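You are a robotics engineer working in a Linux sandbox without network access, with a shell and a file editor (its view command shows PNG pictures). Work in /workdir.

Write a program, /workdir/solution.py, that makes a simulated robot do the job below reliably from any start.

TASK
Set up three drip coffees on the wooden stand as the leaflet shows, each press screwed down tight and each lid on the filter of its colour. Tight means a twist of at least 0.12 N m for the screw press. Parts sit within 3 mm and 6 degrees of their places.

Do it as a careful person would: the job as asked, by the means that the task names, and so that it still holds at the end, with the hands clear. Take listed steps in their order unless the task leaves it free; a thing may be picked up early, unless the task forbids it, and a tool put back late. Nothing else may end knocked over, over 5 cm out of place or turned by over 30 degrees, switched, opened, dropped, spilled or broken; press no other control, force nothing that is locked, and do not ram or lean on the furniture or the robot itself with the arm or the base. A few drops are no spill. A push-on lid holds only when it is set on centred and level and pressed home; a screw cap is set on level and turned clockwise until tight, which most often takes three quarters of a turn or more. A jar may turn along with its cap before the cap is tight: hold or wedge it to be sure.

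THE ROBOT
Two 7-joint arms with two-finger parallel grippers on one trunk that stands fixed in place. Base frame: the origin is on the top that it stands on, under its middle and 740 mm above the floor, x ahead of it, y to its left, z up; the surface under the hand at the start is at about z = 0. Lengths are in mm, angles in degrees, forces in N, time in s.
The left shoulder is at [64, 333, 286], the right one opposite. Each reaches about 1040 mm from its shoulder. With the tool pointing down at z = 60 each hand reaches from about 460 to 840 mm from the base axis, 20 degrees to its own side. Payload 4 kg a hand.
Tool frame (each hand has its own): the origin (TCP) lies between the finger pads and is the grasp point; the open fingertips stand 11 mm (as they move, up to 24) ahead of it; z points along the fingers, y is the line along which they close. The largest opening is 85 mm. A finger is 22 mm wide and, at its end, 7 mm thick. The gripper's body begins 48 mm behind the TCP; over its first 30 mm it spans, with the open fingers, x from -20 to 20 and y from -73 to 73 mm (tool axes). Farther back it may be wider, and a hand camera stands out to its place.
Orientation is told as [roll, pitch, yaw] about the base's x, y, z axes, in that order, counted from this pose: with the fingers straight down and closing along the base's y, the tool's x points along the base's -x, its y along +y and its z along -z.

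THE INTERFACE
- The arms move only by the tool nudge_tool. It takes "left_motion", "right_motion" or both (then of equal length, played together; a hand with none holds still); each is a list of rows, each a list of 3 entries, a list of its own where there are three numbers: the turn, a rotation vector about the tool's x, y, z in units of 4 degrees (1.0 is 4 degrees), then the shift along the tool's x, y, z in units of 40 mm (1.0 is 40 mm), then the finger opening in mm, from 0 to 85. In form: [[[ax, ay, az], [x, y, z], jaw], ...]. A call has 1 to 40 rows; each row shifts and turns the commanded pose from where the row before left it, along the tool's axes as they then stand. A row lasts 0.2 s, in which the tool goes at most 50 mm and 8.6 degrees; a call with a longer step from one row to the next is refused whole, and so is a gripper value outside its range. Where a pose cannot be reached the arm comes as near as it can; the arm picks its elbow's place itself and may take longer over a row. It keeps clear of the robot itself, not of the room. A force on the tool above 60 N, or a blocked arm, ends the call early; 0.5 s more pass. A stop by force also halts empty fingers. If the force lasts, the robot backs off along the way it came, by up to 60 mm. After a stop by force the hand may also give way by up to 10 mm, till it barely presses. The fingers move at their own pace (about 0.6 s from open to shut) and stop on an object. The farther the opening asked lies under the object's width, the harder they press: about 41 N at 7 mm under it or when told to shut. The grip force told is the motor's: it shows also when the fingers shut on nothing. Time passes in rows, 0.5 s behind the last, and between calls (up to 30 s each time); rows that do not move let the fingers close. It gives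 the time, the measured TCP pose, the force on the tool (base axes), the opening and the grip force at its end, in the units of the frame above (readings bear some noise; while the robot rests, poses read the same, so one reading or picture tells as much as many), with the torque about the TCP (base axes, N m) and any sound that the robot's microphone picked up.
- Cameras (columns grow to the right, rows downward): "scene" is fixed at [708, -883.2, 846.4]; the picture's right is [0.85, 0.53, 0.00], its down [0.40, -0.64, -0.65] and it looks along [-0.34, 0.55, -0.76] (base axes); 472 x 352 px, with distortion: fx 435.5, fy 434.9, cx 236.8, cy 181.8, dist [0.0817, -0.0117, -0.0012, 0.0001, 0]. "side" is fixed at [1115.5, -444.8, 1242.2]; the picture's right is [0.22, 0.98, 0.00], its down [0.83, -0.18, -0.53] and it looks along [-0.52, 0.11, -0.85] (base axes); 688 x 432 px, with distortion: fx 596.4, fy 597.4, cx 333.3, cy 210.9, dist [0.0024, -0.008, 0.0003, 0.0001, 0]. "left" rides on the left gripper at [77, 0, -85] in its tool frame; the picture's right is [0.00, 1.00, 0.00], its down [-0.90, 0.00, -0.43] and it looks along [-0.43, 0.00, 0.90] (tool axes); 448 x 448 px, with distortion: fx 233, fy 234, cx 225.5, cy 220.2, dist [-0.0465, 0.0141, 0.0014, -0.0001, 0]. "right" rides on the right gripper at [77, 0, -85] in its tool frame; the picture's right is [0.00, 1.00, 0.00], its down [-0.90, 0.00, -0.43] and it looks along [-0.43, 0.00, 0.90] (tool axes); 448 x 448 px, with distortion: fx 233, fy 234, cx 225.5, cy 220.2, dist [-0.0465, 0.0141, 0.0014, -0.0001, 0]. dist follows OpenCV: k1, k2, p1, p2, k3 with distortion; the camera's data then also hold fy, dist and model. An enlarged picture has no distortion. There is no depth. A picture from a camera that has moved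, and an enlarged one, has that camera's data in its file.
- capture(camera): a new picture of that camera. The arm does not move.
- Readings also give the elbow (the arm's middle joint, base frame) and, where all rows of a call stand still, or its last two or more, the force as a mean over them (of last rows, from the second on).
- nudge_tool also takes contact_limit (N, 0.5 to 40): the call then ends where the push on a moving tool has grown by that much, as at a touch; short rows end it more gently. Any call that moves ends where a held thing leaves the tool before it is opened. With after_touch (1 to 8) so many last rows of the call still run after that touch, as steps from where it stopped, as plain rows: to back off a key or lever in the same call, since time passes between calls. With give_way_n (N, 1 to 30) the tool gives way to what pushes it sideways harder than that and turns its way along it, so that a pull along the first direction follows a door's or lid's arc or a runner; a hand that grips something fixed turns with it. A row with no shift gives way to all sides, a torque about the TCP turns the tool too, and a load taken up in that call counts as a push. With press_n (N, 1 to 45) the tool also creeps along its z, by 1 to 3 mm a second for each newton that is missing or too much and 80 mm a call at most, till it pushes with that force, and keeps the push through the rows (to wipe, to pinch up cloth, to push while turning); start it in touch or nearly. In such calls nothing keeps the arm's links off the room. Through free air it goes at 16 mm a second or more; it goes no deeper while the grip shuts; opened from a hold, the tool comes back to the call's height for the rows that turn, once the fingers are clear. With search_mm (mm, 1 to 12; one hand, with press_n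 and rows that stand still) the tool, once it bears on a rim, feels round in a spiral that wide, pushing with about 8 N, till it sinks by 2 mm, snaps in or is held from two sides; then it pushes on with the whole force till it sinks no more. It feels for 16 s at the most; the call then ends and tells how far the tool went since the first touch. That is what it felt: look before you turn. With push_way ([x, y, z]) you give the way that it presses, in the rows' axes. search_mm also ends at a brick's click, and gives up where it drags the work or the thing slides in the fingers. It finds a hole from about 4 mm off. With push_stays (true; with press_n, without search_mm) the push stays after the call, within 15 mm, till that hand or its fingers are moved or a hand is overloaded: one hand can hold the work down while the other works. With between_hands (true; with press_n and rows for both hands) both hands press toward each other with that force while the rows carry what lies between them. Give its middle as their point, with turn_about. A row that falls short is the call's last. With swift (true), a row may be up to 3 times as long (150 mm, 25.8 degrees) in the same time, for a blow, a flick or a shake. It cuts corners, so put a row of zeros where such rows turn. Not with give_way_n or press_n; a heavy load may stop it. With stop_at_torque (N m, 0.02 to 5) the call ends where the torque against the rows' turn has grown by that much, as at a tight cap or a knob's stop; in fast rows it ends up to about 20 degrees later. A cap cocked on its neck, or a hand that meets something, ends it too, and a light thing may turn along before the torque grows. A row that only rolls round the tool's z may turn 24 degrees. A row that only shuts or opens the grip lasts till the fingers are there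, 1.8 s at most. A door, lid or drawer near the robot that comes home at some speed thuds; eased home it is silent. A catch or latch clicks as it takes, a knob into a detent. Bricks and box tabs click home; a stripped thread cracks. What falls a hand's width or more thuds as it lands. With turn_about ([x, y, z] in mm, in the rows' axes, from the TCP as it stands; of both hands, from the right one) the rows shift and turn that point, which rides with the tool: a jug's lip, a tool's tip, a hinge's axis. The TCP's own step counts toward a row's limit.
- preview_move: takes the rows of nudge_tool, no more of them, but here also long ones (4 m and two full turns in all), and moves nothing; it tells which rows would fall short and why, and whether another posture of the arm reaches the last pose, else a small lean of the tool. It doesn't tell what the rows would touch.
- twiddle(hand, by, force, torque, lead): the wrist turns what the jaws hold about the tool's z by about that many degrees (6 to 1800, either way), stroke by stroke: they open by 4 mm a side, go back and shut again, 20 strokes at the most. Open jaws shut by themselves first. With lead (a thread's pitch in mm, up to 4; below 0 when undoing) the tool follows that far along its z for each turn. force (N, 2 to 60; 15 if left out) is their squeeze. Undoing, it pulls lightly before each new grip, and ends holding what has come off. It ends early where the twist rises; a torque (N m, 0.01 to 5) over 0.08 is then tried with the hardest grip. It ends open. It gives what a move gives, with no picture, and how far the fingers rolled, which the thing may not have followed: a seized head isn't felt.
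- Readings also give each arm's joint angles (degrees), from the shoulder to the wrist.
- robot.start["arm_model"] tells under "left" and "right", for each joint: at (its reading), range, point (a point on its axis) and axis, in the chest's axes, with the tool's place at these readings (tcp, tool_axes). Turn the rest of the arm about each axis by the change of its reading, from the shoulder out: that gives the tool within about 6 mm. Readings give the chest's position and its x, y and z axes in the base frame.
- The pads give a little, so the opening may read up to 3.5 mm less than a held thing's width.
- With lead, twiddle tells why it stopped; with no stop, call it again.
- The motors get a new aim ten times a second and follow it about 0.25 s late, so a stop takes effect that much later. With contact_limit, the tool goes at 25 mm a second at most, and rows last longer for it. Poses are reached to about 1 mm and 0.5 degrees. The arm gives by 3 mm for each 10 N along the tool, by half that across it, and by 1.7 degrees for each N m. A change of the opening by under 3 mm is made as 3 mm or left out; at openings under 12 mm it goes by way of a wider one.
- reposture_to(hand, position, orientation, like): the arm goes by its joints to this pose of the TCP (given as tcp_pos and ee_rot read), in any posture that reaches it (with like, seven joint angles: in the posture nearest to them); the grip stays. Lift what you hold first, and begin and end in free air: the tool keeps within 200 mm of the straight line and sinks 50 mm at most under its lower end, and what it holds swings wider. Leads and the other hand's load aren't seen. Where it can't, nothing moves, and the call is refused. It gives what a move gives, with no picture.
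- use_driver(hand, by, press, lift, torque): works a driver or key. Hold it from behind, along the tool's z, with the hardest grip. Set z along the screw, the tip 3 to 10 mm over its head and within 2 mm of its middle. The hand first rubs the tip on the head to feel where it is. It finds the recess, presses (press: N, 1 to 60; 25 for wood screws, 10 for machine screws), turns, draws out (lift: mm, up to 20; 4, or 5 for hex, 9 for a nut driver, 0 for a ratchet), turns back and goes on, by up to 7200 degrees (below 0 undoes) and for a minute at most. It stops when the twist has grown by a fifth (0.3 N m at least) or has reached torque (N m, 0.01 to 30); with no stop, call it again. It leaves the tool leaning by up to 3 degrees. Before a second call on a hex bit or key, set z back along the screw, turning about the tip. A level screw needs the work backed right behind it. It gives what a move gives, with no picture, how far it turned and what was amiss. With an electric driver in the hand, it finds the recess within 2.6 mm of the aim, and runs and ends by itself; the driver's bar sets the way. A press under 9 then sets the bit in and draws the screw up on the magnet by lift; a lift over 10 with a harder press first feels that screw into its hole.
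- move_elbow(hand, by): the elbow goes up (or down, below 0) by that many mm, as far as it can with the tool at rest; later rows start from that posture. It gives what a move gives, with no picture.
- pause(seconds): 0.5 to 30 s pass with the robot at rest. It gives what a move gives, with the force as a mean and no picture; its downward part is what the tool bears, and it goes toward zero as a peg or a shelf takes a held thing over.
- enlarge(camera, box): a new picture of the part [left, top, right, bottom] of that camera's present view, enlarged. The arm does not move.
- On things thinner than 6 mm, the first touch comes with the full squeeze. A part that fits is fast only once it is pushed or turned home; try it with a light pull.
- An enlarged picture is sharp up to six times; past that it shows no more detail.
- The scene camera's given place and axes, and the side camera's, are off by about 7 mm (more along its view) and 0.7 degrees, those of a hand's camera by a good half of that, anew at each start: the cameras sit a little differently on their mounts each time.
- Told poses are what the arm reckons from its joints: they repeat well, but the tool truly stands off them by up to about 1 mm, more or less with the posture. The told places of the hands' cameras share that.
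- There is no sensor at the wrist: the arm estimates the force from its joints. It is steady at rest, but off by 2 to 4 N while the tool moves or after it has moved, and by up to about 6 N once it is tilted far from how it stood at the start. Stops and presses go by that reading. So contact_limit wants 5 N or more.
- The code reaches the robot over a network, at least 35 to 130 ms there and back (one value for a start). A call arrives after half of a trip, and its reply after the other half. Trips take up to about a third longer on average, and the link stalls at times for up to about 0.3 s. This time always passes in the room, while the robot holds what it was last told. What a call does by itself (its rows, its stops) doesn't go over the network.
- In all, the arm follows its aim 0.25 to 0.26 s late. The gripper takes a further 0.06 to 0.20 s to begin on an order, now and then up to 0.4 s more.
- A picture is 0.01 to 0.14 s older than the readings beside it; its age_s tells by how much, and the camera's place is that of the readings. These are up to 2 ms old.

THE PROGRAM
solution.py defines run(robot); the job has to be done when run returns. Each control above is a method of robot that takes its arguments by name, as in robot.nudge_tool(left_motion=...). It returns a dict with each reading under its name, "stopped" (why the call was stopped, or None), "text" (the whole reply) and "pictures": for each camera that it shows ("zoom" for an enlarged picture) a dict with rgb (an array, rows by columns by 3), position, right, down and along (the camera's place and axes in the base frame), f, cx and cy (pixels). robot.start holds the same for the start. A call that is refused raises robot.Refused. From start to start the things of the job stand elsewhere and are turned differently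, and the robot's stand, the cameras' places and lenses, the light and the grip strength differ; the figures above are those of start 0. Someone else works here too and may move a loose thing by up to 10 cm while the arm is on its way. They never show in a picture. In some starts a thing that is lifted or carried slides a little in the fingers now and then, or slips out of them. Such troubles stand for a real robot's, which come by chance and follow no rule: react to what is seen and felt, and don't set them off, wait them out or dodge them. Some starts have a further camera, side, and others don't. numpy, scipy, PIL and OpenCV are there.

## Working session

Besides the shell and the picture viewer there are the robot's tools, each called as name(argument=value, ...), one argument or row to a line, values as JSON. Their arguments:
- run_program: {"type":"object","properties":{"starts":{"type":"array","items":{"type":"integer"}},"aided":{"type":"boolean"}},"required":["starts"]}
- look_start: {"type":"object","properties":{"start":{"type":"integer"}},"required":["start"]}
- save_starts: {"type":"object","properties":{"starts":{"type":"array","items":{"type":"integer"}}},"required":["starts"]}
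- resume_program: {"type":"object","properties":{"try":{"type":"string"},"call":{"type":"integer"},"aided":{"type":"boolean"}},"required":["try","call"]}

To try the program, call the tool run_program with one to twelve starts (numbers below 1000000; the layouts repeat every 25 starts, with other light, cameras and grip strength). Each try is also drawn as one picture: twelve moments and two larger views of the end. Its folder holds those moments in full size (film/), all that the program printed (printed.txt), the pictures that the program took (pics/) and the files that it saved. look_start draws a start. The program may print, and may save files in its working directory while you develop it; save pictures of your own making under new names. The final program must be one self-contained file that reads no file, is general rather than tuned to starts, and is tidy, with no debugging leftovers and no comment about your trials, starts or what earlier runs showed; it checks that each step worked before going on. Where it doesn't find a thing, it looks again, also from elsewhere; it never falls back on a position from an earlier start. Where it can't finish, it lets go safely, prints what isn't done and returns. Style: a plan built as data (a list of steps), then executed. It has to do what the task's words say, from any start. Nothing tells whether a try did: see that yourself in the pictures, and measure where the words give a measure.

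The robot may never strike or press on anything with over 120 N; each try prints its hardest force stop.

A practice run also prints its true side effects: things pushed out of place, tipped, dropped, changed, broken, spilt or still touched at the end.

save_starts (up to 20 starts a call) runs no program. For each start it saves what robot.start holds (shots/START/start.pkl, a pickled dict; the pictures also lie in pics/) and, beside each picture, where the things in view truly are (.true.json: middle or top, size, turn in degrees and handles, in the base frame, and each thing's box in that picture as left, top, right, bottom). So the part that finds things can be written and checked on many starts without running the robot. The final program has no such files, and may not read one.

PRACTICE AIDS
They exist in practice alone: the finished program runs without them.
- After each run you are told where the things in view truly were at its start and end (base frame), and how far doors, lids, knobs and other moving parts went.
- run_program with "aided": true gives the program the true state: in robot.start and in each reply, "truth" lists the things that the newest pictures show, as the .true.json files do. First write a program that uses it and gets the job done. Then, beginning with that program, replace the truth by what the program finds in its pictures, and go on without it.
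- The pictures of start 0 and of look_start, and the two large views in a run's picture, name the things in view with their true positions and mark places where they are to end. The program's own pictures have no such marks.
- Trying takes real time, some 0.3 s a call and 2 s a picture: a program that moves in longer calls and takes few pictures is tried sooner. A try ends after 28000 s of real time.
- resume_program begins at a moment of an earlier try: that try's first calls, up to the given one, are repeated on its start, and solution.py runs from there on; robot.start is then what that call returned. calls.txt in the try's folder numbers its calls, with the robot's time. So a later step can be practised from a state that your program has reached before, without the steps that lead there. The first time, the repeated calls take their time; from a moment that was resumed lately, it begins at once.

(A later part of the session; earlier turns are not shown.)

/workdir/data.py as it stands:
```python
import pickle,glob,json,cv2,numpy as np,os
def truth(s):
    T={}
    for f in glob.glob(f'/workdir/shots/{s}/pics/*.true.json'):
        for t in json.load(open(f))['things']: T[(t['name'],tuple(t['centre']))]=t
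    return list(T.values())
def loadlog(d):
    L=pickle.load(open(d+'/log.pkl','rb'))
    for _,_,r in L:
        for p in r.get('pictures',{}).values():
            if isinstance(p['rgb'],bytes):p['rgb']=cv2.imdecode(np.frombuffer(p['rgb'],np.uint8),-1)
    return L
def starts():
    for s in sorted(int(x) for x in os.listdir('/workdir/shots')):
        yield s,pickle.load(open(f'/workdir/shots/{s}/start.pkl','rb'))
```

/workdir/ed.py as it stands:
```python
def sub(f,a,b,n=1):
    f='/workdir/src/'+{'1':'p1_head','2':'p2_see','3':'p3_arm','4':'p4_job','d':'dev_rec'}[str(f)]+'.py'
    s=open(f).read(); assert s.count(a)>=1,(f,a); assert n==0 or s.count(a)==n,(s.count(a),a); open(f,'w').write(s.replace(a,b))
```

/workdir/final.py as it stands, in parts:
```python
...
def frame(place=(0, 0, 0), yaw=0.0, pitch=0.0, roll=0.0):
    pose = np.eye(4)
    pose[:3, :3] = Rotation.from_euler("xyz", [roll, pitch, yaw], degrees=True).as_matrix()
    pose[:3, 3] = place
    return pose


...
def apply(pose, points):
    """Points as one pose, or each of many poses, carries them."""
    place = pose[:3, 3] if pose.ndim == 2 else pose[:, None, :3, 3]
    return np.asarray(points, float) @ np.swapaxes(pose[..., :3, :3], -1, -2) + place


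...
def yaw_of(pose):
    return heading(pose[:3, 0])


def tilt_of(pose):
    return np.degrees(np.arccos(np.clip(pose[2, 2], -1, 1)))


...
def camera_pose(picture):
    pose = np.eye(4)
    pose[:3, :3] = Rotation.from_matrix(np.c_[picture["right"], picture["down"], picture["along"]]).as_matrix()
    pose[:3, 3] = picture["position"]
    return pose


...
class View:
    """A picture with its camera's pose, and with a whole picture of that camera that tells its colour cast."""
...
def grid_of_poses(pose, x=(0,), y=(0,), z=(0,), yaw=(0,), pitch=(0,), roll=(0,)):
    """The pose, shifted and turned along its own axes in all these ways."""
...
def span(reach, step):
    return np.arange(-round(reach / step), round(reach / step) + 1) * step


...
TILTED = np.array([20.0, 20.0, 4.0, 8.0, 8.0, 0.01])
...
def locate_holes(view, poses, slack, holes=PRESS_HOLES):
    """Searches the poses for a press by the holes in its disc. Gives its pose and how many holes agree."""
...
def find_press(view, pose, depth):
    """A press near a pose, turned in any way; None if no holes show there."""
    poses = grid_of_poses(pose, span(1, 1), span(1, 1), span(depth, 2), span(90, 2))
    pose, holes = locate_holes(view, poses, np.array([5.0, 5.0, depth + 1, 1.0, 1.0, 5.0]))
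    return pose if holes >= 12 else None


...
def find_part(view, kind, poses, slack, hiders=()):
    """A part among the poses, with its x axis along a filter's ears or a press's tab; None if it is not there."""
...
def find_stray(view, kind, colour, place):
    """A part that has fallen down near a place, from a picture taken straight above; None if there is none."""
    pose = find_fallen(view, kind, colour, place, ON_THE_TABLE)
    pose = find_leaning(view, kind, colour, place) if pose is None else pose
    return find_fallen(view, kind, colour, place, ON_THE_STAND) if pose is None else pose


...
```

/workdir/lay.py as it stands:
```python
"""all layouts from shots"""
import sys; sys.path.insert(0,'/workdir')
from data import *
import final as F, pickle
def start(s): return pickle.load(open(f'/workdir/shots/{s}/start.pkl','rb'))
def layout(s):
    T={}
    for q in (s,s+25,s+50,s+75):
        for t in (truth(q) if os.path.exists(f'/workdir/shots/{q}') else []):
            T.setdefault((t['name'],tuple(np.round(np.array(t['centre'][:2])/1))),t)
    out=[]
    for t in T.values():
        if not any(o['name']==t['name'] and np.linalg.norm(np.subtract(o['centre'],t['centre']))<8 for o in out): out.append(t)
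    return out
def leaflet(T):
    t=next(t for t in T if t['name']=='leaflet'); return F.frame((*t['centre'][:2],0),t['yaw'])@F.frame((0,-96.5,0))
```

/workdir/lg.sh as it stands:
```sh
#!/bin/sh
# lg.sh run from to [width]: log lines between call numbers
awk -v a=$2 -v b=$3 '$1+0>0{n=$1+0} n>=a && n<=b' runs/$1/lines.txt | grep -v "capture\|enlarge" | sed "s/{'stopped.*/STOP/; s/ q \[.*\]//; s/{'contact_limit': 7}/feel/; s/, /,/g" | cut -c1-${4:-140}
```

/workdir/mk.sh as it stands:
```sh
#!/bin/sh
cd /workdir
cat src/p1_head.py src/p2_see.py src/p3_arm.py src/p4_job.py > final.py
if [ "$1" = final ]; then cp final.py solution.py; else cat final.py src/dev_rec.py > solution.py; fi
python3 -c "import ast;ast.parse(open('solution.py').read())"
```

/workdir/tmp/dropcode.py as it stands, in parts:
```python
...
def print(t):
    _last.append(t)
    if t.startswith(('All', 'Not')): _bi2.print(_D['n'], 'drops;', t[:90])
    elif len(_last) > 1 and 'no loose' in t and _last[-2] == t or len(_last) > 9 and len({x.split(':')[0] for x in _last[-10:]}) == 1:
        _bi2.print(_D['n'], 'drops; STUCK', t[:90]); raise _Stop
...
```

```bash
cd /workdir && ./lg.sh 046_start256 426 480 110 | grep -v "locate\|identify" | head -30;  awk '$1+0>=430 && $1+0<=530 && $2=="capture"{printf "%s ",$1}' runs/046_start256/lines.txt
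```

```text
426 nudge r 1  t 634.5 [582.4,-216.3,46.0] [-0.1,0.0,-165.1] F [-0.7,1.1,0.6] Tz 0.19 w 16.1 39.0 
427 nudge r 4  t 635.9 [582.4,-216.1,91.1] [-0.2,0.1,-165.1] F [-0.7,0.1,0.0] Tz -0.02 w 16.1 39.0 
429 nudge r 30  t 643.3 [325.0,-156.4,240.7] [0.0,-0.6,-143.8] F [-1.0,0.2,1.9] Tz 0.08 w 16.1 39.0 
430 nudge r 1  t 644.3 [324.8,-156.8,240.7] [0.0,-0.2,-143.8] F [-0.6,0.7,1.4] Tz 0.17 w 37.2 0.1 
### TROUBLE the right arm was stopped: DROP red lid at [ 325. -157.  195.]
### recover  cpu 114
431 nudge r 1  t 645.5 [324.8,-156.8,240.7] [0.0,-0.2,-143.8] F [-0.4,0.5,1.4] Tz 0.17 w 0.0 28.4 
432 nudge r 1  t 646.5 [324.8,-156.7,240.7] [0.0,-0.2,-143.8] F [-0.5,0.6,1.4] Tz 0.17 w 36.0 0.0 
433 nudge r 3  t 647.7 [324.8,-156.4,301.1] [0.0,-0.1,-143.8] F [0.2,0.8,0.4] Tz -0.23 w 36.0 0.0 
435 nudge r 4  t 649.3 [243.9,-166.0,278.3] [0.0,-0.2,-137.4] F [-0.4,0.4,1.2] Tz 0.09 w 85.2 0.1 
438 nudge r 5  t 651.9 [308.9,-231.7,278.3] [0.0,0.0,-157.5] F [-0.3,0.7,1.5] Tz -0.11 w 85.2 0.0 
441 nudge r 5  t 654.4 [381.5,-296.6,278.2] [-0.1,0.2,-173.5] F [-0.8,2.0,0.4] Tz 0.15 w 85.2 0.2 
444 nudge r 25  t 660.8 [343.7,-223.6,280.2] [0.1,0.0,-76.6] F [-0.4,0.6,1.7] Tz -0.04 w 85.2 0.1 
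448 nudge r 28  t 669.0 [525.5,-600.4,865.3] [0.2,74.7,150.1] F [0.9,3.0,3.5] Tz -0.53 w 85.2 0.1 
450 nudge r 25  t 675.0 [269.4,-117.7,278.8] [0.2,0.4,142.9] F [0.0,0.8,1.0] Tz 0.03 w 85.2 0.0 
455 nudge r 15  t 681.5 [368.2,-106.3,361.0] [-0.1,15.2,-143.8] F [0.7,1.1,1.0] Tz 0.07 w 85.2 0.1 
459 nudge r 11  t 686.4 [422.2,-447.4,359.5] [-0.1,14.9,162.3] F [-0.7,3.0,2.3] Tz 0.05 w 85.2 0.1 
462 nudge r 17  t 692.4 [177.9,31.0,359.8] [-0.2,14.9,-107.9] F [0.2,1.4,1.6] Tz 0.07 w 85.2 0.0 
466 nudge r 21  t 699.5 [584.0,-330.0,339.6] [-0.4,10.0,180.0] F [-0.3,2.0,1.2] Tz 0.13 w 85.2 0.0 
469 nudge r 23  t 706.6 [525.3,-599.5,866.0] [0.0,75.1,150.2] F [1.2,2.3,3.1] Tz -0.6 w 85.2 0.1 
471 nudge l 21  t 711.5 [59.1,-49.8,360.5] [-0.2,15.1,89.9] F [-0.4,0.3,1.9] Tz 0.36 w 85.2 0.1 
479 nudge l 15  t 718.8 [421.3,213.5,359.9] [-0.2,14.8,161.9] F [-1.1,-0.1,0.8] Tz 0.21 w 85.2 0.0 
445 451 456 460 463 467 472 480 487 490 497 503 510 518 521 526 529 
```

```bash
cd /workdir && python3 - <<'E'
from ed import sub
sub(2,'''    pose, agreement = max(fits, key=lambda fit: fit[1])
    if agreement < 0.4:
        return None
    return pose if kind == "glass" else find_part(view, kind, pose[None], TILTED)
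''','''    fits = [fit for fit in fits if fit[1] > 0.4]
    if kind == "press":     # its rim looks the same whichever way it leans, but its holes do not
        fits = [locate_holes(view, grid_of_poses(pose, yaw=span(90, 2)), TILTED) for pose, _ in fits]
    pose = max(fits, key=lambda fit: fit[1], default=[None])[0]
    return pose if pose is None or kind == "glass" else find_part(view, kind, pose[None], TILTED)
''')
sub(2,'''    if kind == "press":
        return find_press(view, pose, 8)
    upright =''','''    upright =''')
sub(2,'''    found = find_part(view, kind, upright, TILTED)
    return find_part(view, kind, cocked, TILTED) if found is None else found
''','''    found = find_press(view, pose, 8) if kind == "press" else None
    for poses in (upright, cocked):
        found = find_part(view, kind, poses, TILTED) if found is None else found
    return found
''')
E
./mk.sh; python3 - <<'E'
import sys,re; sys.path.insert(0,'/workdir')
from final import *
from data import loadlog
L=loadlog('runs/046_start260'); last=None
for l in open('runs/046_start260/lines.txt'):
    m=re.match(r"(\d+) enlarge \{'camera': '(\w+)",l)
    if m: cap,cam=int(m[1]),m[2]
    m=re.match(r'  # find_stray press at \[\s*([-\d.e]+)\s+([-\d.e]+)\s*\]',l)
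    def V(): p=L[cap][2]['pictures']['zoom']; return View(p,camera_pose(p),L[0][2]['pictures'][cam])
    if m and cap>640:
        last=find_stray(V(),'press','',frame((float(m[1]),float(m[2]),0)))
        print(cap,'stray',None if last is None else (apply(last,(0,0,23)).round(),round(tilt_of(last)),round(yaw_of(last))))
        if cap>700: break
E
```

```text
650 stray (array([ 487., -369.,   36.]), 30, 89)
670 stray (array([ 486., -369.,   36.]), 30, 89)
687 stray (array([ 486., -369.,   36.]), 30, 89)
705 stray (array([ 486., -369.,   36.]), 30, 89)
```

```bash
cd /workdir && ./mk.sh final && cmp final.py solution.py; cp -r src src_047; nproc; (timeout 570 python3 mock.py real 6 16 2>&1 | cut -c1-30 > tmp/m1.txt &  timeout 570 python3 mock.py real 16 25 2>&1 | cut -c1-30 > tmp/m2.txt; wait); cat tmp/m1.txt tmp/m2.txt | awk '{printf "%s %s; ",$1,$2}'; awk 'length>120' solution.py; wc -l solution.py
```

```text
2
6 ok; 7 ok; 8 ok; 9 ok; 10 ok; 11 ok; 12 ok; 13 ok; 14 ok; 15 ok; 16 ok; 17 ok; 18 ok; 19 ok; 20 ok; 21 ok; 22 ok; 23 ok; 24 ok; 2108 solution.py
```

run_program(
  starts=[313,314,315,316,317,318,319,320,321,322,323,324],
)

```text
start 313: the program ran to its end; ended at 1439 s after 844 calls; force stops 0; side effects: none; picture: runs/047_start313/film.png
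truly, at the start (base frame, mm): coffee stand middle [282.0, -281.0, 11.0], turned 118.0 degrees; milk glass middle [510.0, -83.0, 43.0], turned -73.0 degrees; red drip filter middle [237.0, 125.0, 30.0], turned 128.0 degrees; red filter lid middle [742.0, -251.0, 17.0], turned -7.0 degrees; milk glass middle [489.0, -235.0, 43.0], turned -164.0 degrees; gold drip filter middle [410.0, 5.0, 30.0], turned -163.0 degrees; gold filter lid middle [412.0, -525.0, 17.0], turned -60.0 degrees; milk glass middle [614.0, -183.0, 43.0], turned 103.0 degrees; teal drip filter middle [95.0, -97.0, 30.0], turned -93.0 degrees; teal filter lid middle [572.0, -523.0, 17.0], turned 139.0 degrees; screw press middle [472.0, -449.0, 23.0], turned -152.0 degrees; screw press middle [800.0, -430.0, 23.0], turned -97.0 degrees; screw press middle [610.0, -347.0, 23.0], turned 140.0 degrees; leaflet middle [658.0, 68.0, 133.0], turned -45.0 degrees
truly, at the end (base frame, mm): coffee stand middle [283.0, -281.0, 11.0], turned 118.0 degrees; milk glass middle [334.0, -383.0, 53.0], turned -140.0 degrees; red drip filter middle [334.0, -383.0, 119.0], turned -64.0 degrees; red filter lid middle [335.0, -384.0, 160.0], turned -22.0 degrees; milk glass middle [281.0, -281.0, 53.0], turned 162.0 degrees; gold drip filter middle [282.0, -281.0, 119.0], turned 116.0 degrees; gold filter lid middle [282.0, -282.0, 160.0], turned -15.0 degrees; milk glass middle [229.0, -180.0, 53.0], turned 35.0 degrees; teal drip filter middle [229.0, -179.0, 119.0], turned 116.0 degrees; teal filter lid middle [230.0, -179.0, 160.0], turned 145.0 degrees; screw press middle [282.0, -281.0, 133.0], turned 175.0 degrees; screw press middle [229.0, -179.0, 133.0], turned -123.0 degrees; screw press middle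 [334.0, -383.0, 133.0], turned 86.0 degrees
calibrate the left camera: the gold filter is not where it was
Press 1 is tight, with a twist of 0.18 N m.
Press 2 is tight, with a twist of 0.17 N m.
Press 3 is tight, with a twist of 0.24 N m.
set lid 3 in place: the right arm was stopped: stopped in row 21 (right hand): the held thing left the tool; the commanded pose is now the measured one
All three coffees are set up.

start 314: the program ran to its end; ended at 1398 s after 835 calls; force stops 0; side effects: none; picture: runs/047_start314/film.png
truly, at the start (base frame, mm): coffee stand middle [219.0, -135.0, 11.0], turned -45.0 degrees; milk glass middle [230.0, 26.0, 43.0], turned 33.0 degrees; red drip filter middle [83.0, 81.0, 30.0], turned 132.0 degrees; red filter lid middle [599.0, -251.0, 17.0], turned -127.0 degrees; milk glass middle [340.0, -107.0, 43.0], turned 50.0 degrees; gold drip filter middle [6.0, 197.0, 30.0], turned -66.0 degrees; gold filter lid middle [458.0, -415.0, 17.0], turned 97.0 degrees; milk glass middle [432.0, -244.0, 43.0], turned 52.0 degrees; teal drip filter middle [-78.0, -131.0, 30.0], turned 90.0 degrees; teal filter lid middle [479.0, -103.0, 17.0], turned 91.0 degrees; screw press middle [281.0, -350.0, 23.0], turned 69.0 degrees; screw press middle [69.0, -165.0, 23.0], turned 126.0 degrees; screw press middle [376.0, -22.0, 23.0], turned 52.0 degrees; leaflet middle [509.0, 130.0, 133.0], turned -45.0 degrees
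truly, at the end (base frame, mm): coffee stand middle [220.0, -134.0, 11.0], turned -45.0 degrees; milk glass middle [220.0, -133.0, 53.0], turned -3.0 degrees; red drip filter middle [139.0, -52.0, 119.0], turned 135.0 degrees; red filter lid middle [139.0, -51.0, 160.0], turned -71.0 degrees; milk glass middle [139.0, -52.0, 53.0], turned 5.0 degrees; gold drip filter middle [220.0, -133.0, 119.0], turned 134.0 degrees; gold filter lid middle [220.0, -132.0, 160.0], turned 157.0 degrees; milk glass middle [300.0, -215.0, 53.0], turned 21.0 degrees; teal drip filter middle [300.0, -215.0, 119.0], turned -46.0 degrees; teal filter lid middle [301.0, -215.0, 160.0], turned 91.0 degrees; screw press middle [300.0, -215.0, 133.0], turned 103.0 degrees; screw press middle [220.0, -133.0, 133.0], turned -5.0 degrees; screw press middle [139.0, -52.0, 133.0], turned 104.0 degrees
Press 1 is tight, with a twist of 0.23 N m.
Press 2 is tight, with a twist of 0.25 N m.
Press 3 is tight, with a twist of 0.23 N m.
All three coffees are set up.

start 315: the program ran to its end; ended at 1424 s after 825 calls; force stops 0; side effects: none; picture: runs/047_start315/film.png
truly, at the start (base frame, mm): coffee stand middle [163.0, -512.0, 11.0], turned 44.0 degrees; milk glass middle [276.0, -188.0, 43.0], turned 126.0 degrees; red drip filter middle [70.0, -159.0, 30.0], turned 70.0 degrees; red filter lid middle [624.0, -568.0, 17.0], turned 16.0 degrees; milk glass middle [305.0, -311.0, 43.0], turned 108.0 degrees; gold drip filter middle [252.0, 95.0, 30.0], turned -170.0 degrees; gold filter lid middle [481.0, -558.0, 17.0], turned 68.0 degrees; milk glass middle [212.0, -53.0, 43.0], turned -136.0 degrees; teal drip filter middle [-10.0, -460.0, 30.0], turned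 -60.0 degrees; teal filter lid middle [405.0, -415.0, 17.0], turned -47.0 degrees; screw press middle [352.0, -580.0, 23.0], turned -161.0 degrees; screw press middle [389.0, -201.0, 23.0], turned -14.0 degrees; screw press middle [520.0, -445.0, 23.0], turned 55.0 degrees; leaflet middle [532.0, -99.0, 133.0], turned -42.0 degrees
truly, at the end (base frame, mm): coffee stand middle [164.0, -513.0, 11.0], turned 44.0 degrees; milk glass middle [163.0, -511.0, 53.0], turned -3.0 degrees; red drip filter middle [81.0, -592.0, 119.0], turned 44.0 degrees; red filter lid middle [82.0, -593.0, 160.0], turned -43.0 degrees; milk glass middle [245.0, -432.0, 53.0], turned 58.0 degrees; gold drip filter middle [164.0, -511.0, 119.0], turned 45.0 degrees; gold filter lid middle [164.0, -511.0, 160.0], turned 38.0 degrees; milk glass middle [82.0, -592.0, 53.0], turned 58.0 degrees; teal drip filter middle [245.0, -432.0, 119.0], turned 44.0 degrees; teal filter lid middle [244.0, -433.0, 160.0], turned -63.0 degrees; screw press middle [245.0, -432.0, 133.0], turned 149.0 degrees; screw press middle [164.0, -511.0, 133.0], turned -76.0 degrees; screw press middle [81.0, -592.0, 133.0], turned -1.0 degrees
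Press 1 is tight, with a twist of 0.17 N m.
Press 2 is tight, with a twist of 0.19 N m.
Press 3 is tight, with a twist of 0.22 N m.
All three coffees are set up.

start 316: the program ran to its end; ended at 1519 s after 888 calls; force stops 0; side effects: none; picture: runs/047_start316/film.png
truly, at the start (base frame, mm): coffee stand middle [343.0, -237.0, 11.0], turned 153.0 degrees; milk glass middle [415.0, -9.0, 43.0], turned 128.0 degrees; red drip filter middle [272.0, 44.0, 30.0], turned 133.0 degrees; red filter lid middle [612.0, -146.0, 17.0], turned 38.0 degrees; milk glass middle [453.0, -107.0, 43.0], turned -43.0 degrees; gold drip filter middle [160.0, 178.0, 30.0], turned -158.0 degrees; gold filter lid middle [765.0, -429.0, 17.0], turned -63.0 degrees; milk glass middle [517.0, -182.0, 43.0], turned -66.0 degrees; teal drip filter middle [132.0, -61.0, 30.0], turned -73.0 degrees; teal filter lid middle [496.0, -429.0, 17.0], turned -36.0 degrees; screw press middle [611.0, -415.0, 23.0], turned 20.0 degrees; screw press middle [535.0, -44.0, 23.0], turned 2.0 degrees; screw press middle [670.0, -312.0, 23.0], turned -156.0 degrees; leaflet middle [643.0, 77.0, 133.0], turned -45.0 degrees
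truly, at the end (base frame, mm): coffee stand middle [344.0, -236.0, 11.0], turned 152.0 degrees; milk glass middle [445.0, -290.0, 53.0], turned 45.0 degrees; red drip filter middle [445.0, -290.0, 119.0], turned -29.0 degrees; red filter lid middle [444.0, -290.0, 160.0], turned 23.0 degrees; milk glass middle [241.0, -184.0, 53.0], turned -92.0 degrees; gold drip filter middle [344.0, -237.0, 119.0], turned 151.0 degrees; gold filter lid middle [343.0, -238.0, 160.0], turned 38.0 degrees; milk glass middle [343.0, -238.0, 53.0], turned -72.0 degrees; teal drip filter middle [241.0, -184.0, 119.0], turned -28.0 degrees; teal filter lid middle [242.0, -184.0, 160.0], turned 25.0 degrees; screw press middle [344.0, -237.0, 133.0], turned 46.0 degrees; screw press middle [445.0, -290.0, 133.0], turned -49.0 degrees; screw press middle [241.0, -184.0, 133.0], turned -148.0 degrees
set filter 2 in place: the right arm was stopped: stopped in row 11 (right hand): the held thing left the tool; the commanded pose is now the measured one
set filter 3 in place: the left arm was stopped: stopped in row 6 (left hand): the held thing left the tool; the commanded pose is now the measured one
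Press 1 is tight, with a twist of 0.22 N m.
Press 2 is tight, with a twist of 0.31 N m.
Press 3 is tight, with a twist of 0.23 N m.
All three coffees are set up.

start 317: the program ran to its end; ended at 1402 s after 834 calls; force stops 0; side effects: none; picture: runs/047_start317/film.png
truly, at the start (base frame, mm): coffee stand middle [328.0, -333.0, 11.0], turned 125.0 degrees; milk glass middle [502.0, -26.0, 43.0], turned -45.0 degrees; red drip filter middle [221.0, 53.0, 30.0], turned 157.0 degrees; red filter lid middle [563.0, -294.0, 17.0], turned 70.0 degrees; milk glass middle [574.0, -115.0, 43.0], turned -173.0 degrees; gold drip filter middle [346.0, 184.0, 30.0], turned -114.0 degrees; gold filter lid middle [572.0, -484.0, 17.0], turned -32.0 degrees; milk glass middle [360.0, -110.0, 43.0], turned -89.0 degrees; teal drip filter middle [161.0, -83.0, 30.0], turned -43.0 degrees; teal filter lid middle [470.0, -188.0, 17.0], turned 109.0 degrees; screw press middle [466.0, -545.0, 23.0], turned -81.0 degrees; screw press middle [664.0, -404.0, 23.0], turned -99.0 degrees; screw press middle [672.0, -215.0, 23.0], turned 80.0 degrees; leaflet middle [653.0, 50.0, 133.0], turned -46.0 degrees
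truly, at the end (base frame, mm): coffee stand middle [329.0, -333.0, 11.0], turned 125.0 degrees; milk glass middle [329.0, -333.0, 53.0], turned -98.0 degrees; red drip filter middle [394.0, -427.0, 119.0], turned 124.0 degrees; red filter lid middle [395.0, -427.0, 160.0], turned 58.0 degrees; milk glass middle [394.0, -427.0, 53.0], turned 142.0 degrees; gold drip filter middle [329.0, -334.0, 119.0], turned 124.0 degrees; gold filter lid middle [329.0, -334.0, 160.0], turned -15.0 degrees; milk glass middle [262.0, -239.0, 53.0], turned -126.0 degrees; teal drip filter middle [262.0, -240.0, 119.0], turned -56.0 degrees; teal filter lid middle [262.0, -239.0, 160.0], turned 128.0 degrees; screw press middle [394.0, -427.0, 133.0], turned -26.0 degrees; screw press middle [262.0, -240.0, 133.0], turned 20.0 degrees; screw press middle [329.0, -334.0, 133.0], turned -42.0 degrees
calibrate the right camera: the red filter is not where it was
Press 1 is tight, with a twist of 0.21 N m.
Press 2 is tight, with a twist of 0.24 N m.
Press 3 is tight, with a twist of 0.26 N m.
All three coffees are set up.

start 318: the program ran to its end; ended at 1536 s after 847 calls; force stops 0; side effects: none; picture: runs/047_start318/film.png
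truly, at the start (base frame, mm): coffee stand middle [155.0, -169.0, 11.0], turned -1.0 degrees; milk glass middle [457.0, -387.0, 43.0], turned 169.0 degrees; red drip filter middle [240.0, -2.0, 30.0], turned 178.0 degrees; red filter lid middle [294.0, -508.0, 17.0], turned 143.0 degrees; milk glass middle [301.0, -356.0, 43.0], turned -4.0 degrees; gold drip filter middle [553.0, 76.0, 30.0], turned -49.0 degrees; gold filter lid middle [334.0, -716.0, 17.0], turned 101.0 degrees; milk glass middle [496.0, -272.0, 43.0], turned 102.0 degrees; teal drip filter middle [481.0, -149.0, 30.0], turned 26.0 degrees; teal filter lid middle [403.0, -549.0, 17.0], turned 152.0 degrees; screw press middle [165.0, -692.0, 23.0], turned -28.0 degrees; screw press middle [90.0, -580.0, 23.0], turned 8.0 degrees; screw press middle [165.0, -385.0, 23.0], turned 21.0 degrees; leaflet middle [659.0, -250.0, 133.0], turned -90.0 degrees
truly, at the end (base frame, mm): coffee stand middle [155.0, -170.0, 11.0], turned -1.0 degrees; milk glass middle [154.0, -170.0, 53.0], turned -149.0 degrees; red drip filter middle [38.0, -166.0, 119.0], turned -1.0 degrees; red filter lid middle [38.0, -166.0, 160.0], turned -113.0 degrees; milk glass middle [39.0, -166.0, 53.0], turned -100.0 degrees; gold drip filter middle [155.0, -170.0, 119.0], turned -2.0 degrees; gold filter lid middle [154.0, -170.0, 160.0], turned -139.0 degrees; milk glass middle [269.0, -173.0, 53.0], turned 115.0 degrees; teal drip filter middle [268.0, -173.0, 119.0], turned -2.0 degrees; teal filter lid middle [268.0, -172.0, 160.0], turned -148.0 degrees; screw press middle [38.0, -166.0, 133.0], turned 29.0 degrees; screw press middle [155.0, -170.0, 133.0], turned -138.0 degrees; screw press middle [268.0,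 -173.0, 133.0], turned 29.0 degrees
Press 1 is tight, with a twist of 0.24 N m.
Press 2 is tight, with a twist of 0.23 N m.
Press 3 is tight, with a twist of 0.19 N m.
All three coffees are set up.

start 319: the program ran to its end; ended at 1421 s after 816 calls; force stops 0; side effects: none; picture: runs/047_start319/film.png
truly, at the start (base frame, mm): coffee stand middle [360.0, -206.0, 11.0], turned -45.0 degrees; milk glass middle [465.0, -151.0, 43.0], turned -52.0 degrees; red drip filter middle [418.0, -7.0, 30.0], turned 122.0 degrees; red filter lid middle [591.0, -335.0, 17.0], turned -66.0 degrees; milk glass middle [548.0, -90.0, 43.0], turned -167.0 degrees; gold drip filter middle [245.0, 163.0, 30.0], turned 22.0 degrees; gold filter lid middle [706.0, -512.0, 17.0], turned 12.0 degrees; milk glass middle [265.0, -318.0, 43.0], turned 83.0 degrees; teal drip filter middle [164.0, -223.0, 30.0], turned -40.0 degrees; teal filter lid middle [445.0, -549.0, 17.0], turned -125.0 degrees; screw press middle [715.0, -365.0, 23.0], turned 139.0 degrees; screw press middle [360.0, -392.0, 23.0], turned 162.0 degrees; screw press middle [598.0, -590.0, 23.0], turned 84.0 degrees; leaflet middle [648.0, 43.0, 133.0], turned -45.0 degrees
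truly, at the end (base frame, mm): coffee stand middle [360.0, -205.0, 11.0], turned -45.0 degrees; milk glass middle [360.0, -205.0, 53.0], turned -85.0 degrees; red drip filter middle [279.0, -123.0, 119.0], turned 134.0 degrees; red filter lid middle [279.0, -122.0, 160.0], turned -21.0 degrees; milk glass middle [279.0, -122.0, 53.0], turned -170.0 degrees; gold drip filter middle [361.0, -205.0, 119.0], turned -46.0 degrees; gold filter lid middle [361.0, -204.0, 160.0], turned 59.0 degrees; milk glass middle [441.0, -286.0, 53.0], turned 63.0 degrees; teal drip filter middle [441.0, -286.0, 119.0], turned -46.0 degrees; teal filter lid middle [441.0, -286.0, 160.0], turned -95.0 degrees; screw press middle [361.0, -205.0, 133.0], turned -166.0 degrees; screw press middle [441.0, -286.0, 133.0], turned 165.0 degrees; screw press middle [279.0, -123.0, 133.0], turned -106.0 degrees
Press 1 is tight, with a twist of 0.22 N m.
Press 2 is tight, with a twist of 0.24 N m.
Press 3 is tight, with a twist of 0.22 N m.
All three coffees are set up.

start 320: the program ran to its end; ended at 1358 s after 811 calls; force stops 0; side effects: none; picture: runs/047_start320/film.png
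truly, at the start (base frame, mm): coffee stand middle [289.0, -135.0, 11.0], turned -45.0 degrees; milk glass middle [358.0, 114.0, 43.0], turned -34.0 degrees; red drip filter middle [73.0, 113.0, 30.0], turned -135.0 degrees; red filter lid middle [677.0, -311.0, 17.0], turned 57.0 degrees; milk glass middle [660.0, -156.0, 43.0], turned 0.0 degrees; gold drip filter middle [209.0, 163.0, 30.0], turned -31.0 degrees; gold filter lid middle [168.0, -230.0, 17.0], turned -84.0 degrees; milk glass middle [366.0, -43.0, 43.0], turned -48.0 degrees; teal drip filter middle [73.0, -112.0, 30.0], turned -78.0 degrees; teal filter lid middle [411.0, -418.0, 17.0], turned -177.0 degrees; screw press middle [335.0, -352.0, 23.0], turned -145.0 degrees; screw press middle [458.0, -112.0, 23.0], turned -69.0 degrees; screw press middle [542.0, -197.0, 23.0], turned 163.0 degrees; leaflet middle [554.0, 169.0, 133.0], turned -46.0 degrees
truly, at the end (base frame, mm): coffee stand middle [290.0, -135.0, 11.0], turned -45.0 degrees; milk glass middle [291.0, -135.0, 53.0], turned -95.0 degrees; red drip filter middle [210.0, -54.0, 119.0], turned -46.0 degrees; red filter lid middle [210.0, -53.0, 160.0], turned 117.0 degrees; milk glass middle [371.0, -216.0, 53.0], turned -28.0 degrees; gold drip filter middle [291.0, -135.0, 119.0], turned -46.0 degrees; gold filter lid middle [291.0, -135.0, 160.0], turned -129.0 degrees; milk glass middle [209.0, -53.0, 53.0], turned -91.0 degrees; teal drip filter middle [371.0, -215.0, 119.0], turned -45.0 degrees; teal filter lid middle [372.0, -215.0, 160.0], turned -147.0 degrees; screw press middle [371.0, -215.0, 133.0], turned -169.0 degrees; screw press middle [291.0, -135.0, 133.0], turned 44.0 degrees; screw press middle [210.0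, -54.0, 133.0], turned -16.0 degrees
Press 1 is tight, with a twist of 0.23 N m.
Press 2 is tight, with a twist of 0.24 N m.
Press 3 is tight, with a twist of 0.25 N m.
All three coffees are set up.

start 321: the program ran to its end; ended at 1523 s after 903 calls; force stops 0; side effects: none; picture: runs/047_start321/film.png
truly, at the start (base frame, mm): coffee stand middle [602.0, 226.0, 11.0], turned -89.0 degrees; milk glass middle [472.0, 12.0, 43.0], turned -96.0 degrees; red drip filter middle [765.0, 58.0, 30.0], turned -93.0 degrees; red filter lid middle [114.0, 44.0, 17.0], turned -167.0 degrees; milk glass middle [483.0, 116.0, 43.0], turned 156.0 degrees; gold drip filter middle [892.0, 20.0, 30.0], turned -88.0 degrees; gold filter lid middle [262.0, 100.0, 17.0], turned 25.0 degrees; milk glass middle [363.0, -43.0, 43.0], turned -132.0 degrees; teal drip filter middle [754.0, 221.0, 30.0], turned 87.0 degrees; teal filter lid middle [152.0, -55.0, 17.0], turned 132.0 degrees; screw press middle [384.0, 90.0, 23.0], turned -127.0 degrees; screw press middle [302.0, 231.0, 23.0], turned -32.0 degrees; screw press middle [486.0, 225.0, 23.0], turned -11.0 degrees; leaflet middle [578.0, -252.0, 133.0], turned -175.0 degrees
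truly, at the end (base frame, mm): coffee stand middle [603.0, 226.0, 11.0], turned -89.0 degrees; milk glass middle [602.0, 340.0, 53.0], turned -34.0 degrees; red drip filter middle [602.0, 341.0, 119.0], turned -89.0 degrees; red filter lid middle [602.0, 341.0, 160.0], turned -62.0 degrees; milk glass middle [607.0, 112.0, 53.0], turned 134.0 degrees; gold drip filter middle [605.0, 226.0, 119.0], turned -90.0 degrees; gold filter lid middle [605.0, 227.0, 160.0], turned -20.0 degrees; milk glass middle [605.0, 227.0, 53.0], turned -133.0 degrees; teal drip filter middle [607.0, 113.0, 119.0], turned 91.0 degrees; teal filter lid middle [606.0, 113.0, 160.0], turned -165.0 degrees; screw press middle [602.0, 341.0, 133.0], turned 73.0 degrees; screw press middle [605.0, 226.0, 133.0], turned -90.0 degrees; screw press middle [607.0, 113.0, 133.0], turned 30.0 degrees
set glass 1 in place: the glass does not show in the fingers
Press 1 is tight, with a twist of 0.18 N m.
set press 2 in place: the left arm was stopped: stopped in row 26 (left hand): the held thing left the tool; the commanded pose is now the measured one
Press 2 is tight, with a twist of 0.18 N m.
Press 3 is tight, with a twist of 0.18 N m.
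All three coffees are set up.

start 322: the program ran to its end; ended at 1458 s after 866 calls; force stops 0; side effects: none; picture: runs/047_start322/film.png
truly, at the start (base frame, mm): coffee stand middle [360.0, -206.0, 11.0], turned -45.0 degrees; milk glass middle [122.0, 3.0, 43.0], turned -28.0 degrees; red drip filter middle [205.0, 69.0, 30.0], turned 50.0 degrees; red filter lid middle [718.0, -282.0, 17.0], turned 87.0 degrees; milk glass middle [562.0, -234.0, 43.0], turned -142.0 degrees; gold drip filter middle [444.0, 24.0, 30.0], turned 15.0 degrees; gold filter lid middle [517.0, -513.0, 17.0], turned 58.0 degrees; milk glass middle [393.0, -82.0, 43.0], turned 40.0 degrees; teal drip filter middle [250.0, -348.0, 30.0], turned 109.0 degrees; teal filter lid middle [500.0, -141.0, 17.0], turned -93.0 degrees; screw press middle [400.0, -392.0, 23.0], turned 102.0 degrees; screw press middle [763.0, -431.0, 23.0], turned -151.0 degrees; screw press middle [640.0, -371.0, 23.0], turned 57.0 degrees; leaflet middle [642.0, 76.0, 133.0], turned -45.0 degrees
truly, at the end (base frame, mm): coffee stand middle [361.0, -205.0, 11.0], turned -45.0 degrees; milk glass middle [441.0, -286.0, 53.0], turned -76.0 degrees; red drip filter middle [280.0, -123.0, 119.0], turned -46.0 degrees; red filter lid middle [280.0, -123.0, 160.0], turned 128.0 degrees; milk glass middle [360.0, -204.0, 53.0], turned -159.0 degrees; gold drip filter middle [361.0, -205.0, 119.0], turned -45.0 degrees; gold filter lid middle [360.0, -205.0, 160.0], turned 103.0 degrees; milk glass middle [280.0, -122.0, 53.0], turned 2.0 degrees; teal drip filter middle [442.0, -285.0, 119.0], turned -46.0 degrees; teal filter lid middle [442.0, -284.0, 160.0], turned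 -123.0 degrees; screw press middle [361.0, -205.0, 133.0], turned 180.0 degrees; screw press middle [442.0, -285.0, 133.0], turned -16.0 degrees; screw press middle [280.0, -123.0, 133.0], turned -31.0 degrees
calibrate the left camera: the gold filter is not where it was
set filter 3 in place: the left arm was stopped: stopped in row 9 (left hand): the held thing left the tool; the commanded pose is now the measured one
Press 1 is tight, with a twist of 0.21 N m.
Press 2 is tight, with a twist of 0.23 N m.
Press 3 is tight, with a twist of 0.17 N m.
All three coffees are set up.

start 323: the program ran to its end; ended at 1454 s after 859 calls; force stops 0; side effects: none; picture: runs/047_start323/film.png
truly, at the start (base frame, mm): coffee stand middle [385.0, -170.0, 11.0], turned -47.0 degrees; milk glass middle [120.0, 104.0, 43.0], turned 27.0 degrees; red drip filter middle [151.0, -16.0, 30.0], turned -45.0 degrees; red filter lid middle [811.0, -327.0, 17.0], turned -6.0 degrees; milk glass middle [519.0, -101.0, 43.0], turned 99.0 degrees; gold drip filter middle [354.0, 40.0, 30.0], turned 127.0 degrees; gold filter lid middle [306.0, -441.0, 17.0], turned 42.0 degrees; milk glass middle [633.0, -240.0, 43.0], turned -39.0 degrees; teal drip filter middle [265.0, -315.0, 30.0], turned 79.0 degrees; teal filter lid middle [620.0, -419.0, 17.0], turned -141.0 degrees; screw press middle [524.0, -350.0, 23.0], turned -56.0 degrees; screw press middle [559.0, -481.0, 23.0], turned -42.0 degrees; screw press middle [476.0, -597.0, 23.0], turned 39.0 degrees; leaflet middle [665.0, 63.0, 133.0], turned -45.0 degrees
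truly, at the end (base frame, mm): coffee stand middle [386.0, -169.0, 11.0], turned -47.0 degrees; milk glass middle [467.0, -252.0, 53.0], turned -53.0 degrees; red drip filter middle [309.0, -84.0, 119.0], turned -48.0 degrees; red filter lid middle [309.0, -84.0, 160.0], turned 84.0 degrees; milk glass middle [309.0, -84.0, 53.0], turned 93.0 degrees; gold drip filter middle [388.0, -169.0, 119.0], turned 131.0 degrees; gold filter lid middle [388.0, -168.0, 160.0], turned 102.0 degrees; milk glass middle [388.0, -169.0, 53.0], turned -58.0 degrees; teal drip filter middle [467.0, -253.0, 119.0], turned 133.0 degrees; teal filter lid middle [467.0, -253.0, 160.0], turned -111.0 degrees; screw press middle [467.0, -253.0, 133.0], turned 54.0 degrees; screw press middle [388.0, -169.0, 133.0], turned 42.0 degrees; screw press middle [309.0, -84.0, 133.0], turned -18.0 degrees
set press 1 in place: the right arm was stopped: stopped in row 34 (right hand): the held thing left the tool; the commanded pose is now the measured one
Press 1 is tight, with a twist of 0.20 N m.
set press 2 in place: the right arm was stopped: stopped in row 4 (right hand): the held thing left the tool; the commanded pose is now the measured one
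Press 2 is tight, with a twist of 0.23 N m.
Press 3 is tight, with a twist of 0.18 N m.
All three coffees are set up.

start 324: the program ran to its end; ended at 1282 s after 785 calls; force stops 0; side effects: none; picture: runs/047_start324/film.png
truly, at the start (base frame, mm): coffee stand middle [374.0, -192.0, 11.0], turned -42.0 degrees; milk glass middle [624.0, -167.0, 43.0], turned 130.0 degrees; red drip filter middle [203.0, 46.0, 30.0], turned -50.0 degrees; red filter lid middle [682.0, -412.0, 17.0], turned -68.0 degrees; milk glass middle [441.0, -64.0, 43.0], turned -135.0 degrees; gold drip filter middle [341.0, 110.0, 30.0], turned 131.0 degrees; gold filter lid middle [544.0, -374.0, 17.0], turned 138.0 degrees; milk glass middle [686.0, -278.0, 43.0], turned 148.0 degrees; teal drip filter middle [115.0, -58.0, 30.0], turned -32.0 degrees; teal filter lid middle [269.0, -385.0, 17.0], turned 128.0 degrees; screw press middle [571.0, -503.0, 23.0], turned -37.0 degrees; screw press middle [521.0, -140.0, 23.0], turned -152.0 degrees; screw press middle [578.0, -87.0, 23.0], turned -134.0 degrees; leaflet middle [703.0, 10.0, 133.0], turned -44.0 degrees
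truly, at the end (base frame, mm): coffee stand middle [374.0, -191.0, 11.0], turned -42.0 degrees; milk glass middle [374.0, -190.0, 53.0], turned 114.0 degrees; red drip filter middle [289.0, -114.0, 119.0], turned -43.0 degrees; red filter lid middle [289.0, -113.0, 160.0], turned -29.0 degrees; milk glass middle [289.0, -114.0, 53.0], turned -172.0 degrees; gold drip filter middle [375.0, -190.0, 119.0], turned 136.0 degrees; gold filter lid middle [374.0, -189.0, 160.0], turned 168.0 degrees; milk glass middle [458.0, -268.0, 53.0], turned 144.0 degrees; teal drip filter middle [459.0, -268.0, 119.0], turned -43.0 degrees; teal filter lid middle [459.0, -268.0, 160.0], turned 158.0 degrees; screw press middle [289.0, -114.0, 133.0], turned 106.0 degrees; screw press middle [375.0, -190.0, 133.0], turned -43.0 degrees; screw press middle [459.0, -268.0, 133.0], turned -179.0 degrees
Press 1 is tight, with a twist of 0.20 N m.
Press 2 is tight, with a twist of 0.24 N m.
Press 3 is tight, with a twist of 0.17 N m.
All three coffees are set up.
```

```bash
cd /workdir; ls runs/047_start323 runs/047_start323/film; cat tmp/offs.py | head -30
cat > tmp/end047.py <<'E'
import numpy as np
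# stand x y yaw; per colour: glass, filter(x,y,yaw), lid
R={313:((283,-281,118),[(334,-383),(281,-281),(229,-180)],[(334,-383,-64),(282,-281,116),(229,-179,116)],[(335,-384),(282,-282),(230,-179)]),
314:((220,-134,-45),[(139,-52),(220,-133),(300,-215)],[(139,-52,135),(220,-133,134),(300,-215,-46)],[(139,-51),(220,-132),(301,-215)]),
315:((164,-513,44),[(82,-592),(163,-511),(245,-432)],[(81,-592,44),(164,-511,45),(245,-432,44)],[(82,-593),(164,-511),(244,-433)]),
316:((344,-236,152),[(445,-290),(343,-238),(241,-184)],[(445,-290,-29),(344,-237,151),(241,-184,-28)],[(444,-290),(343,-238),(242,-184)]),
317:((329,-333,125),[(394,-427),(329,-333),(262,-239)],[(394,-427,124),(329,-334,124),(262,-240,-56)],[(395,-427),(329,-334),(262,-239)]),
318:((155,-170,-1),[(39,-166),(154,-170),(269,-173)],[(38,-166,-1),(155,-170,-2),(268,-173,-2)],[(38,-166),(154,-170),(268,-172)]),
319:((360,-205,-45),[(279,-122),(360,-205),(441,-286)],[(279,-123,134),(361,-205,-46),(441,-286,-46)],[(279,-122),(361,-204),(441,-286)]),
320:((290,-135,-45),[(209,-53),(291,-135),(371,-216)],[(210,-54,-46),(291,-135,-46),(371,-215,-45)],[(210,-53),(291,-135),(372,-215)]),
321:((603,226,-89),[(602,340),(605,227),(607,112)],[(602,341,-89),(605,226,-90),(607,113,91)],[(602,341),(605,227),(606,113)]),
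322:((361,-205,-45),[(280,-122),(360,-204),(441,-286)],[(280,-123,-46),(361,-205,-45),(442,-285,-46)],[(280,-123),(360,-205),(442,-284)]),
323:((386,-169,-47),[(309,-84),(388,-169),(467,-252)],[(309,-84,-48),(388,-169,131),(467,-253,133)],[(309,-84),(388,-168),(467,-253)]),
324:((374,-191,-42),[(289,-114),(374,-190),(458,-268)],[(289,-114,-43),(375,-190,136),(459,-268,-43)],[(289,-113),(374,-189),(459,-268)])}
def report(R):
  for s,((x,y,a),G,F,L) in R.items():
    u=np.array([np.cos(np.radians(a)),np.sin(np.radians(a))]); v=np.array([-u[1],u[0]]); c=np.array([x,y])+.55*v
    f=lambda P:np.array([[(np.array(p[:2])-c)@u-h,(np.array(p[:2])-c)@v] for p,h in zip(P,(-115,0,115))])
    print(s,'glass',f(G).round(1).tolist(),'max g/f/l',*[np.hypot(*f(P).T).max().round(1) for P in (G,F,L)],'ears',max(abs((p[2]-a+90)%180-90) for p in F))
report(R)
E
python3 tmp/end047.py
```

```text
runs/047_start323:
calls.txt
film
film.png
pics
printed.txt
solution.py

runs/047_start323/film:
00_0s.png
01_42s.png
02_99s.png
03_150s.png
04_237s.png
05_339s.png
06_523s.png
07_718s.png
08_892s.png
09_1043s.png
10_1286s.png
11_1454s.png
import sys; sys.path.insert(0,'/workdir')
import numpy as np
from data import *
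rows=[]
for d in sys.argv[1:]:
    L=loadlog('runs/'+d); T={}
    tr=[r['truth'] for n,k,r in L if r.get('truth')]
    last={}
    # newest truth of everything
    S=None; parts=[]
    for t in tr[-14:]:
        for x in t:
            if x['name']=='coffee stand': S=x
            else:
                parts=[p for p in parts if not(p['name']==x['name'] and (x['name'][:4] in('red ','gold','teal') or np.hypot(*np.subtract(p['centre'][:2],x['centre'][:2]))<20))]+[x]
    if S is None: continue
    G=[p for p in parts if 'glass' in p['name'] and p['foot_top_z'][0]>5]
    if len(G)<3: print(d,'glasses',len(G)); continue
    c=np.array(S['centre'][:2]); yaw=np.radians(S['yaw']); u=np.array([np.cos(yaw),np.sin(yaw)]); R=np.array([u,[-u[1],u[0]]])
    s=f"{d} stand {c} {S['yaw']}"
    for x in(-115,0,115):
        s+=' |'
        for kind in('glass','drip filter','lid'):
            P=[R@(np.array(p['centre'][:2])-c)-[x,0] for p in parts if p['name'].endswith(kind)]
            P=[p for p in P if np.hypot(*p)<20]
            if P: s+=f" {P[-1][0]:+.1f},{P[-1][1]:+.1f}"; rows.append((kind,x,*P[-1]))
    print(s)
for kind in('glass','drip filter','lid'):
    A=np.array([r[1:] for r in rows if r[0]==kind]); n=np.hypot(A[:,1],A[:,2])
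    print(kind,len(A),'mean',A[:,1:].mean(0).round(2),'sd',A[:,1:].std(0).round(2),'p50 %.1f p90 %.1f max %.1f'%(np.median(n),np.percentile(n,90),n.max()))
313 glass [[1.0, 2.3], [0.9, 1.2], [-0.5, -0.3]] max g/f/l 2.5 2.5 1.9 ears 2
314 glass [[-0.3, 0.2], [-0.7, 0.2], [-1.2, -1.3]] max g/f/l 1.7 1.7 1.7 ears 1
315 glass [[1.1, -0.4], [0.7, 1.6], [-0.5, 1.4]] max g/f/l 1.7 1.6 2.4 ears 1
316 glass [[0.5, -0.3], [-0.1, 1.7], [0.4, 1.9]] max g/f/l 1.9 1.9 1.7 ears 1
317 glass [[0.7, 0.1], [-0.0, -0.6], [0.4, 0.4]] max g/f/l 0.7 1.1 0.8 ears 1
318 glass [[-1.1, 1.4], [-1.0, -0.6], [-1.0, -1.6]] max g/f/l 1.8 2.5 2.5 ears 1
319 glass [[-1.0, 0.9], [-0.0, -0.5], [-0.4, -0.6]] max g/f/l 1.3 0.7 1.3 ears 1
320 glass [[-0.3, 0.2], [0.7, 0.2], [-0.4, -0.6]] max g/f/l 0.7 1.2 1.0 ears 1
321 glass [[1.0, 0.4], [-1.0, 1.5], [-0.9, 1.5]] max g/f/l 1.8 2.4 2.0 ears 1
322 glass [[-1.0, 0.9], [-1.4, -0.5], [-1.2, -1.3]] max g/f/l 1.7 1.2 2.1 ears 1
323 glass [[0.3, 1.1], [1.4, 0.9], [0.9, 2.1]] max g/f/l 2.3 2.2 2.2 ears 2
324 glass [[0.3, -0.2], [-0.7, 0.2], [-1.1, -1.6]] max g/f/l 1.9 0.9 1.6 ears 2
```

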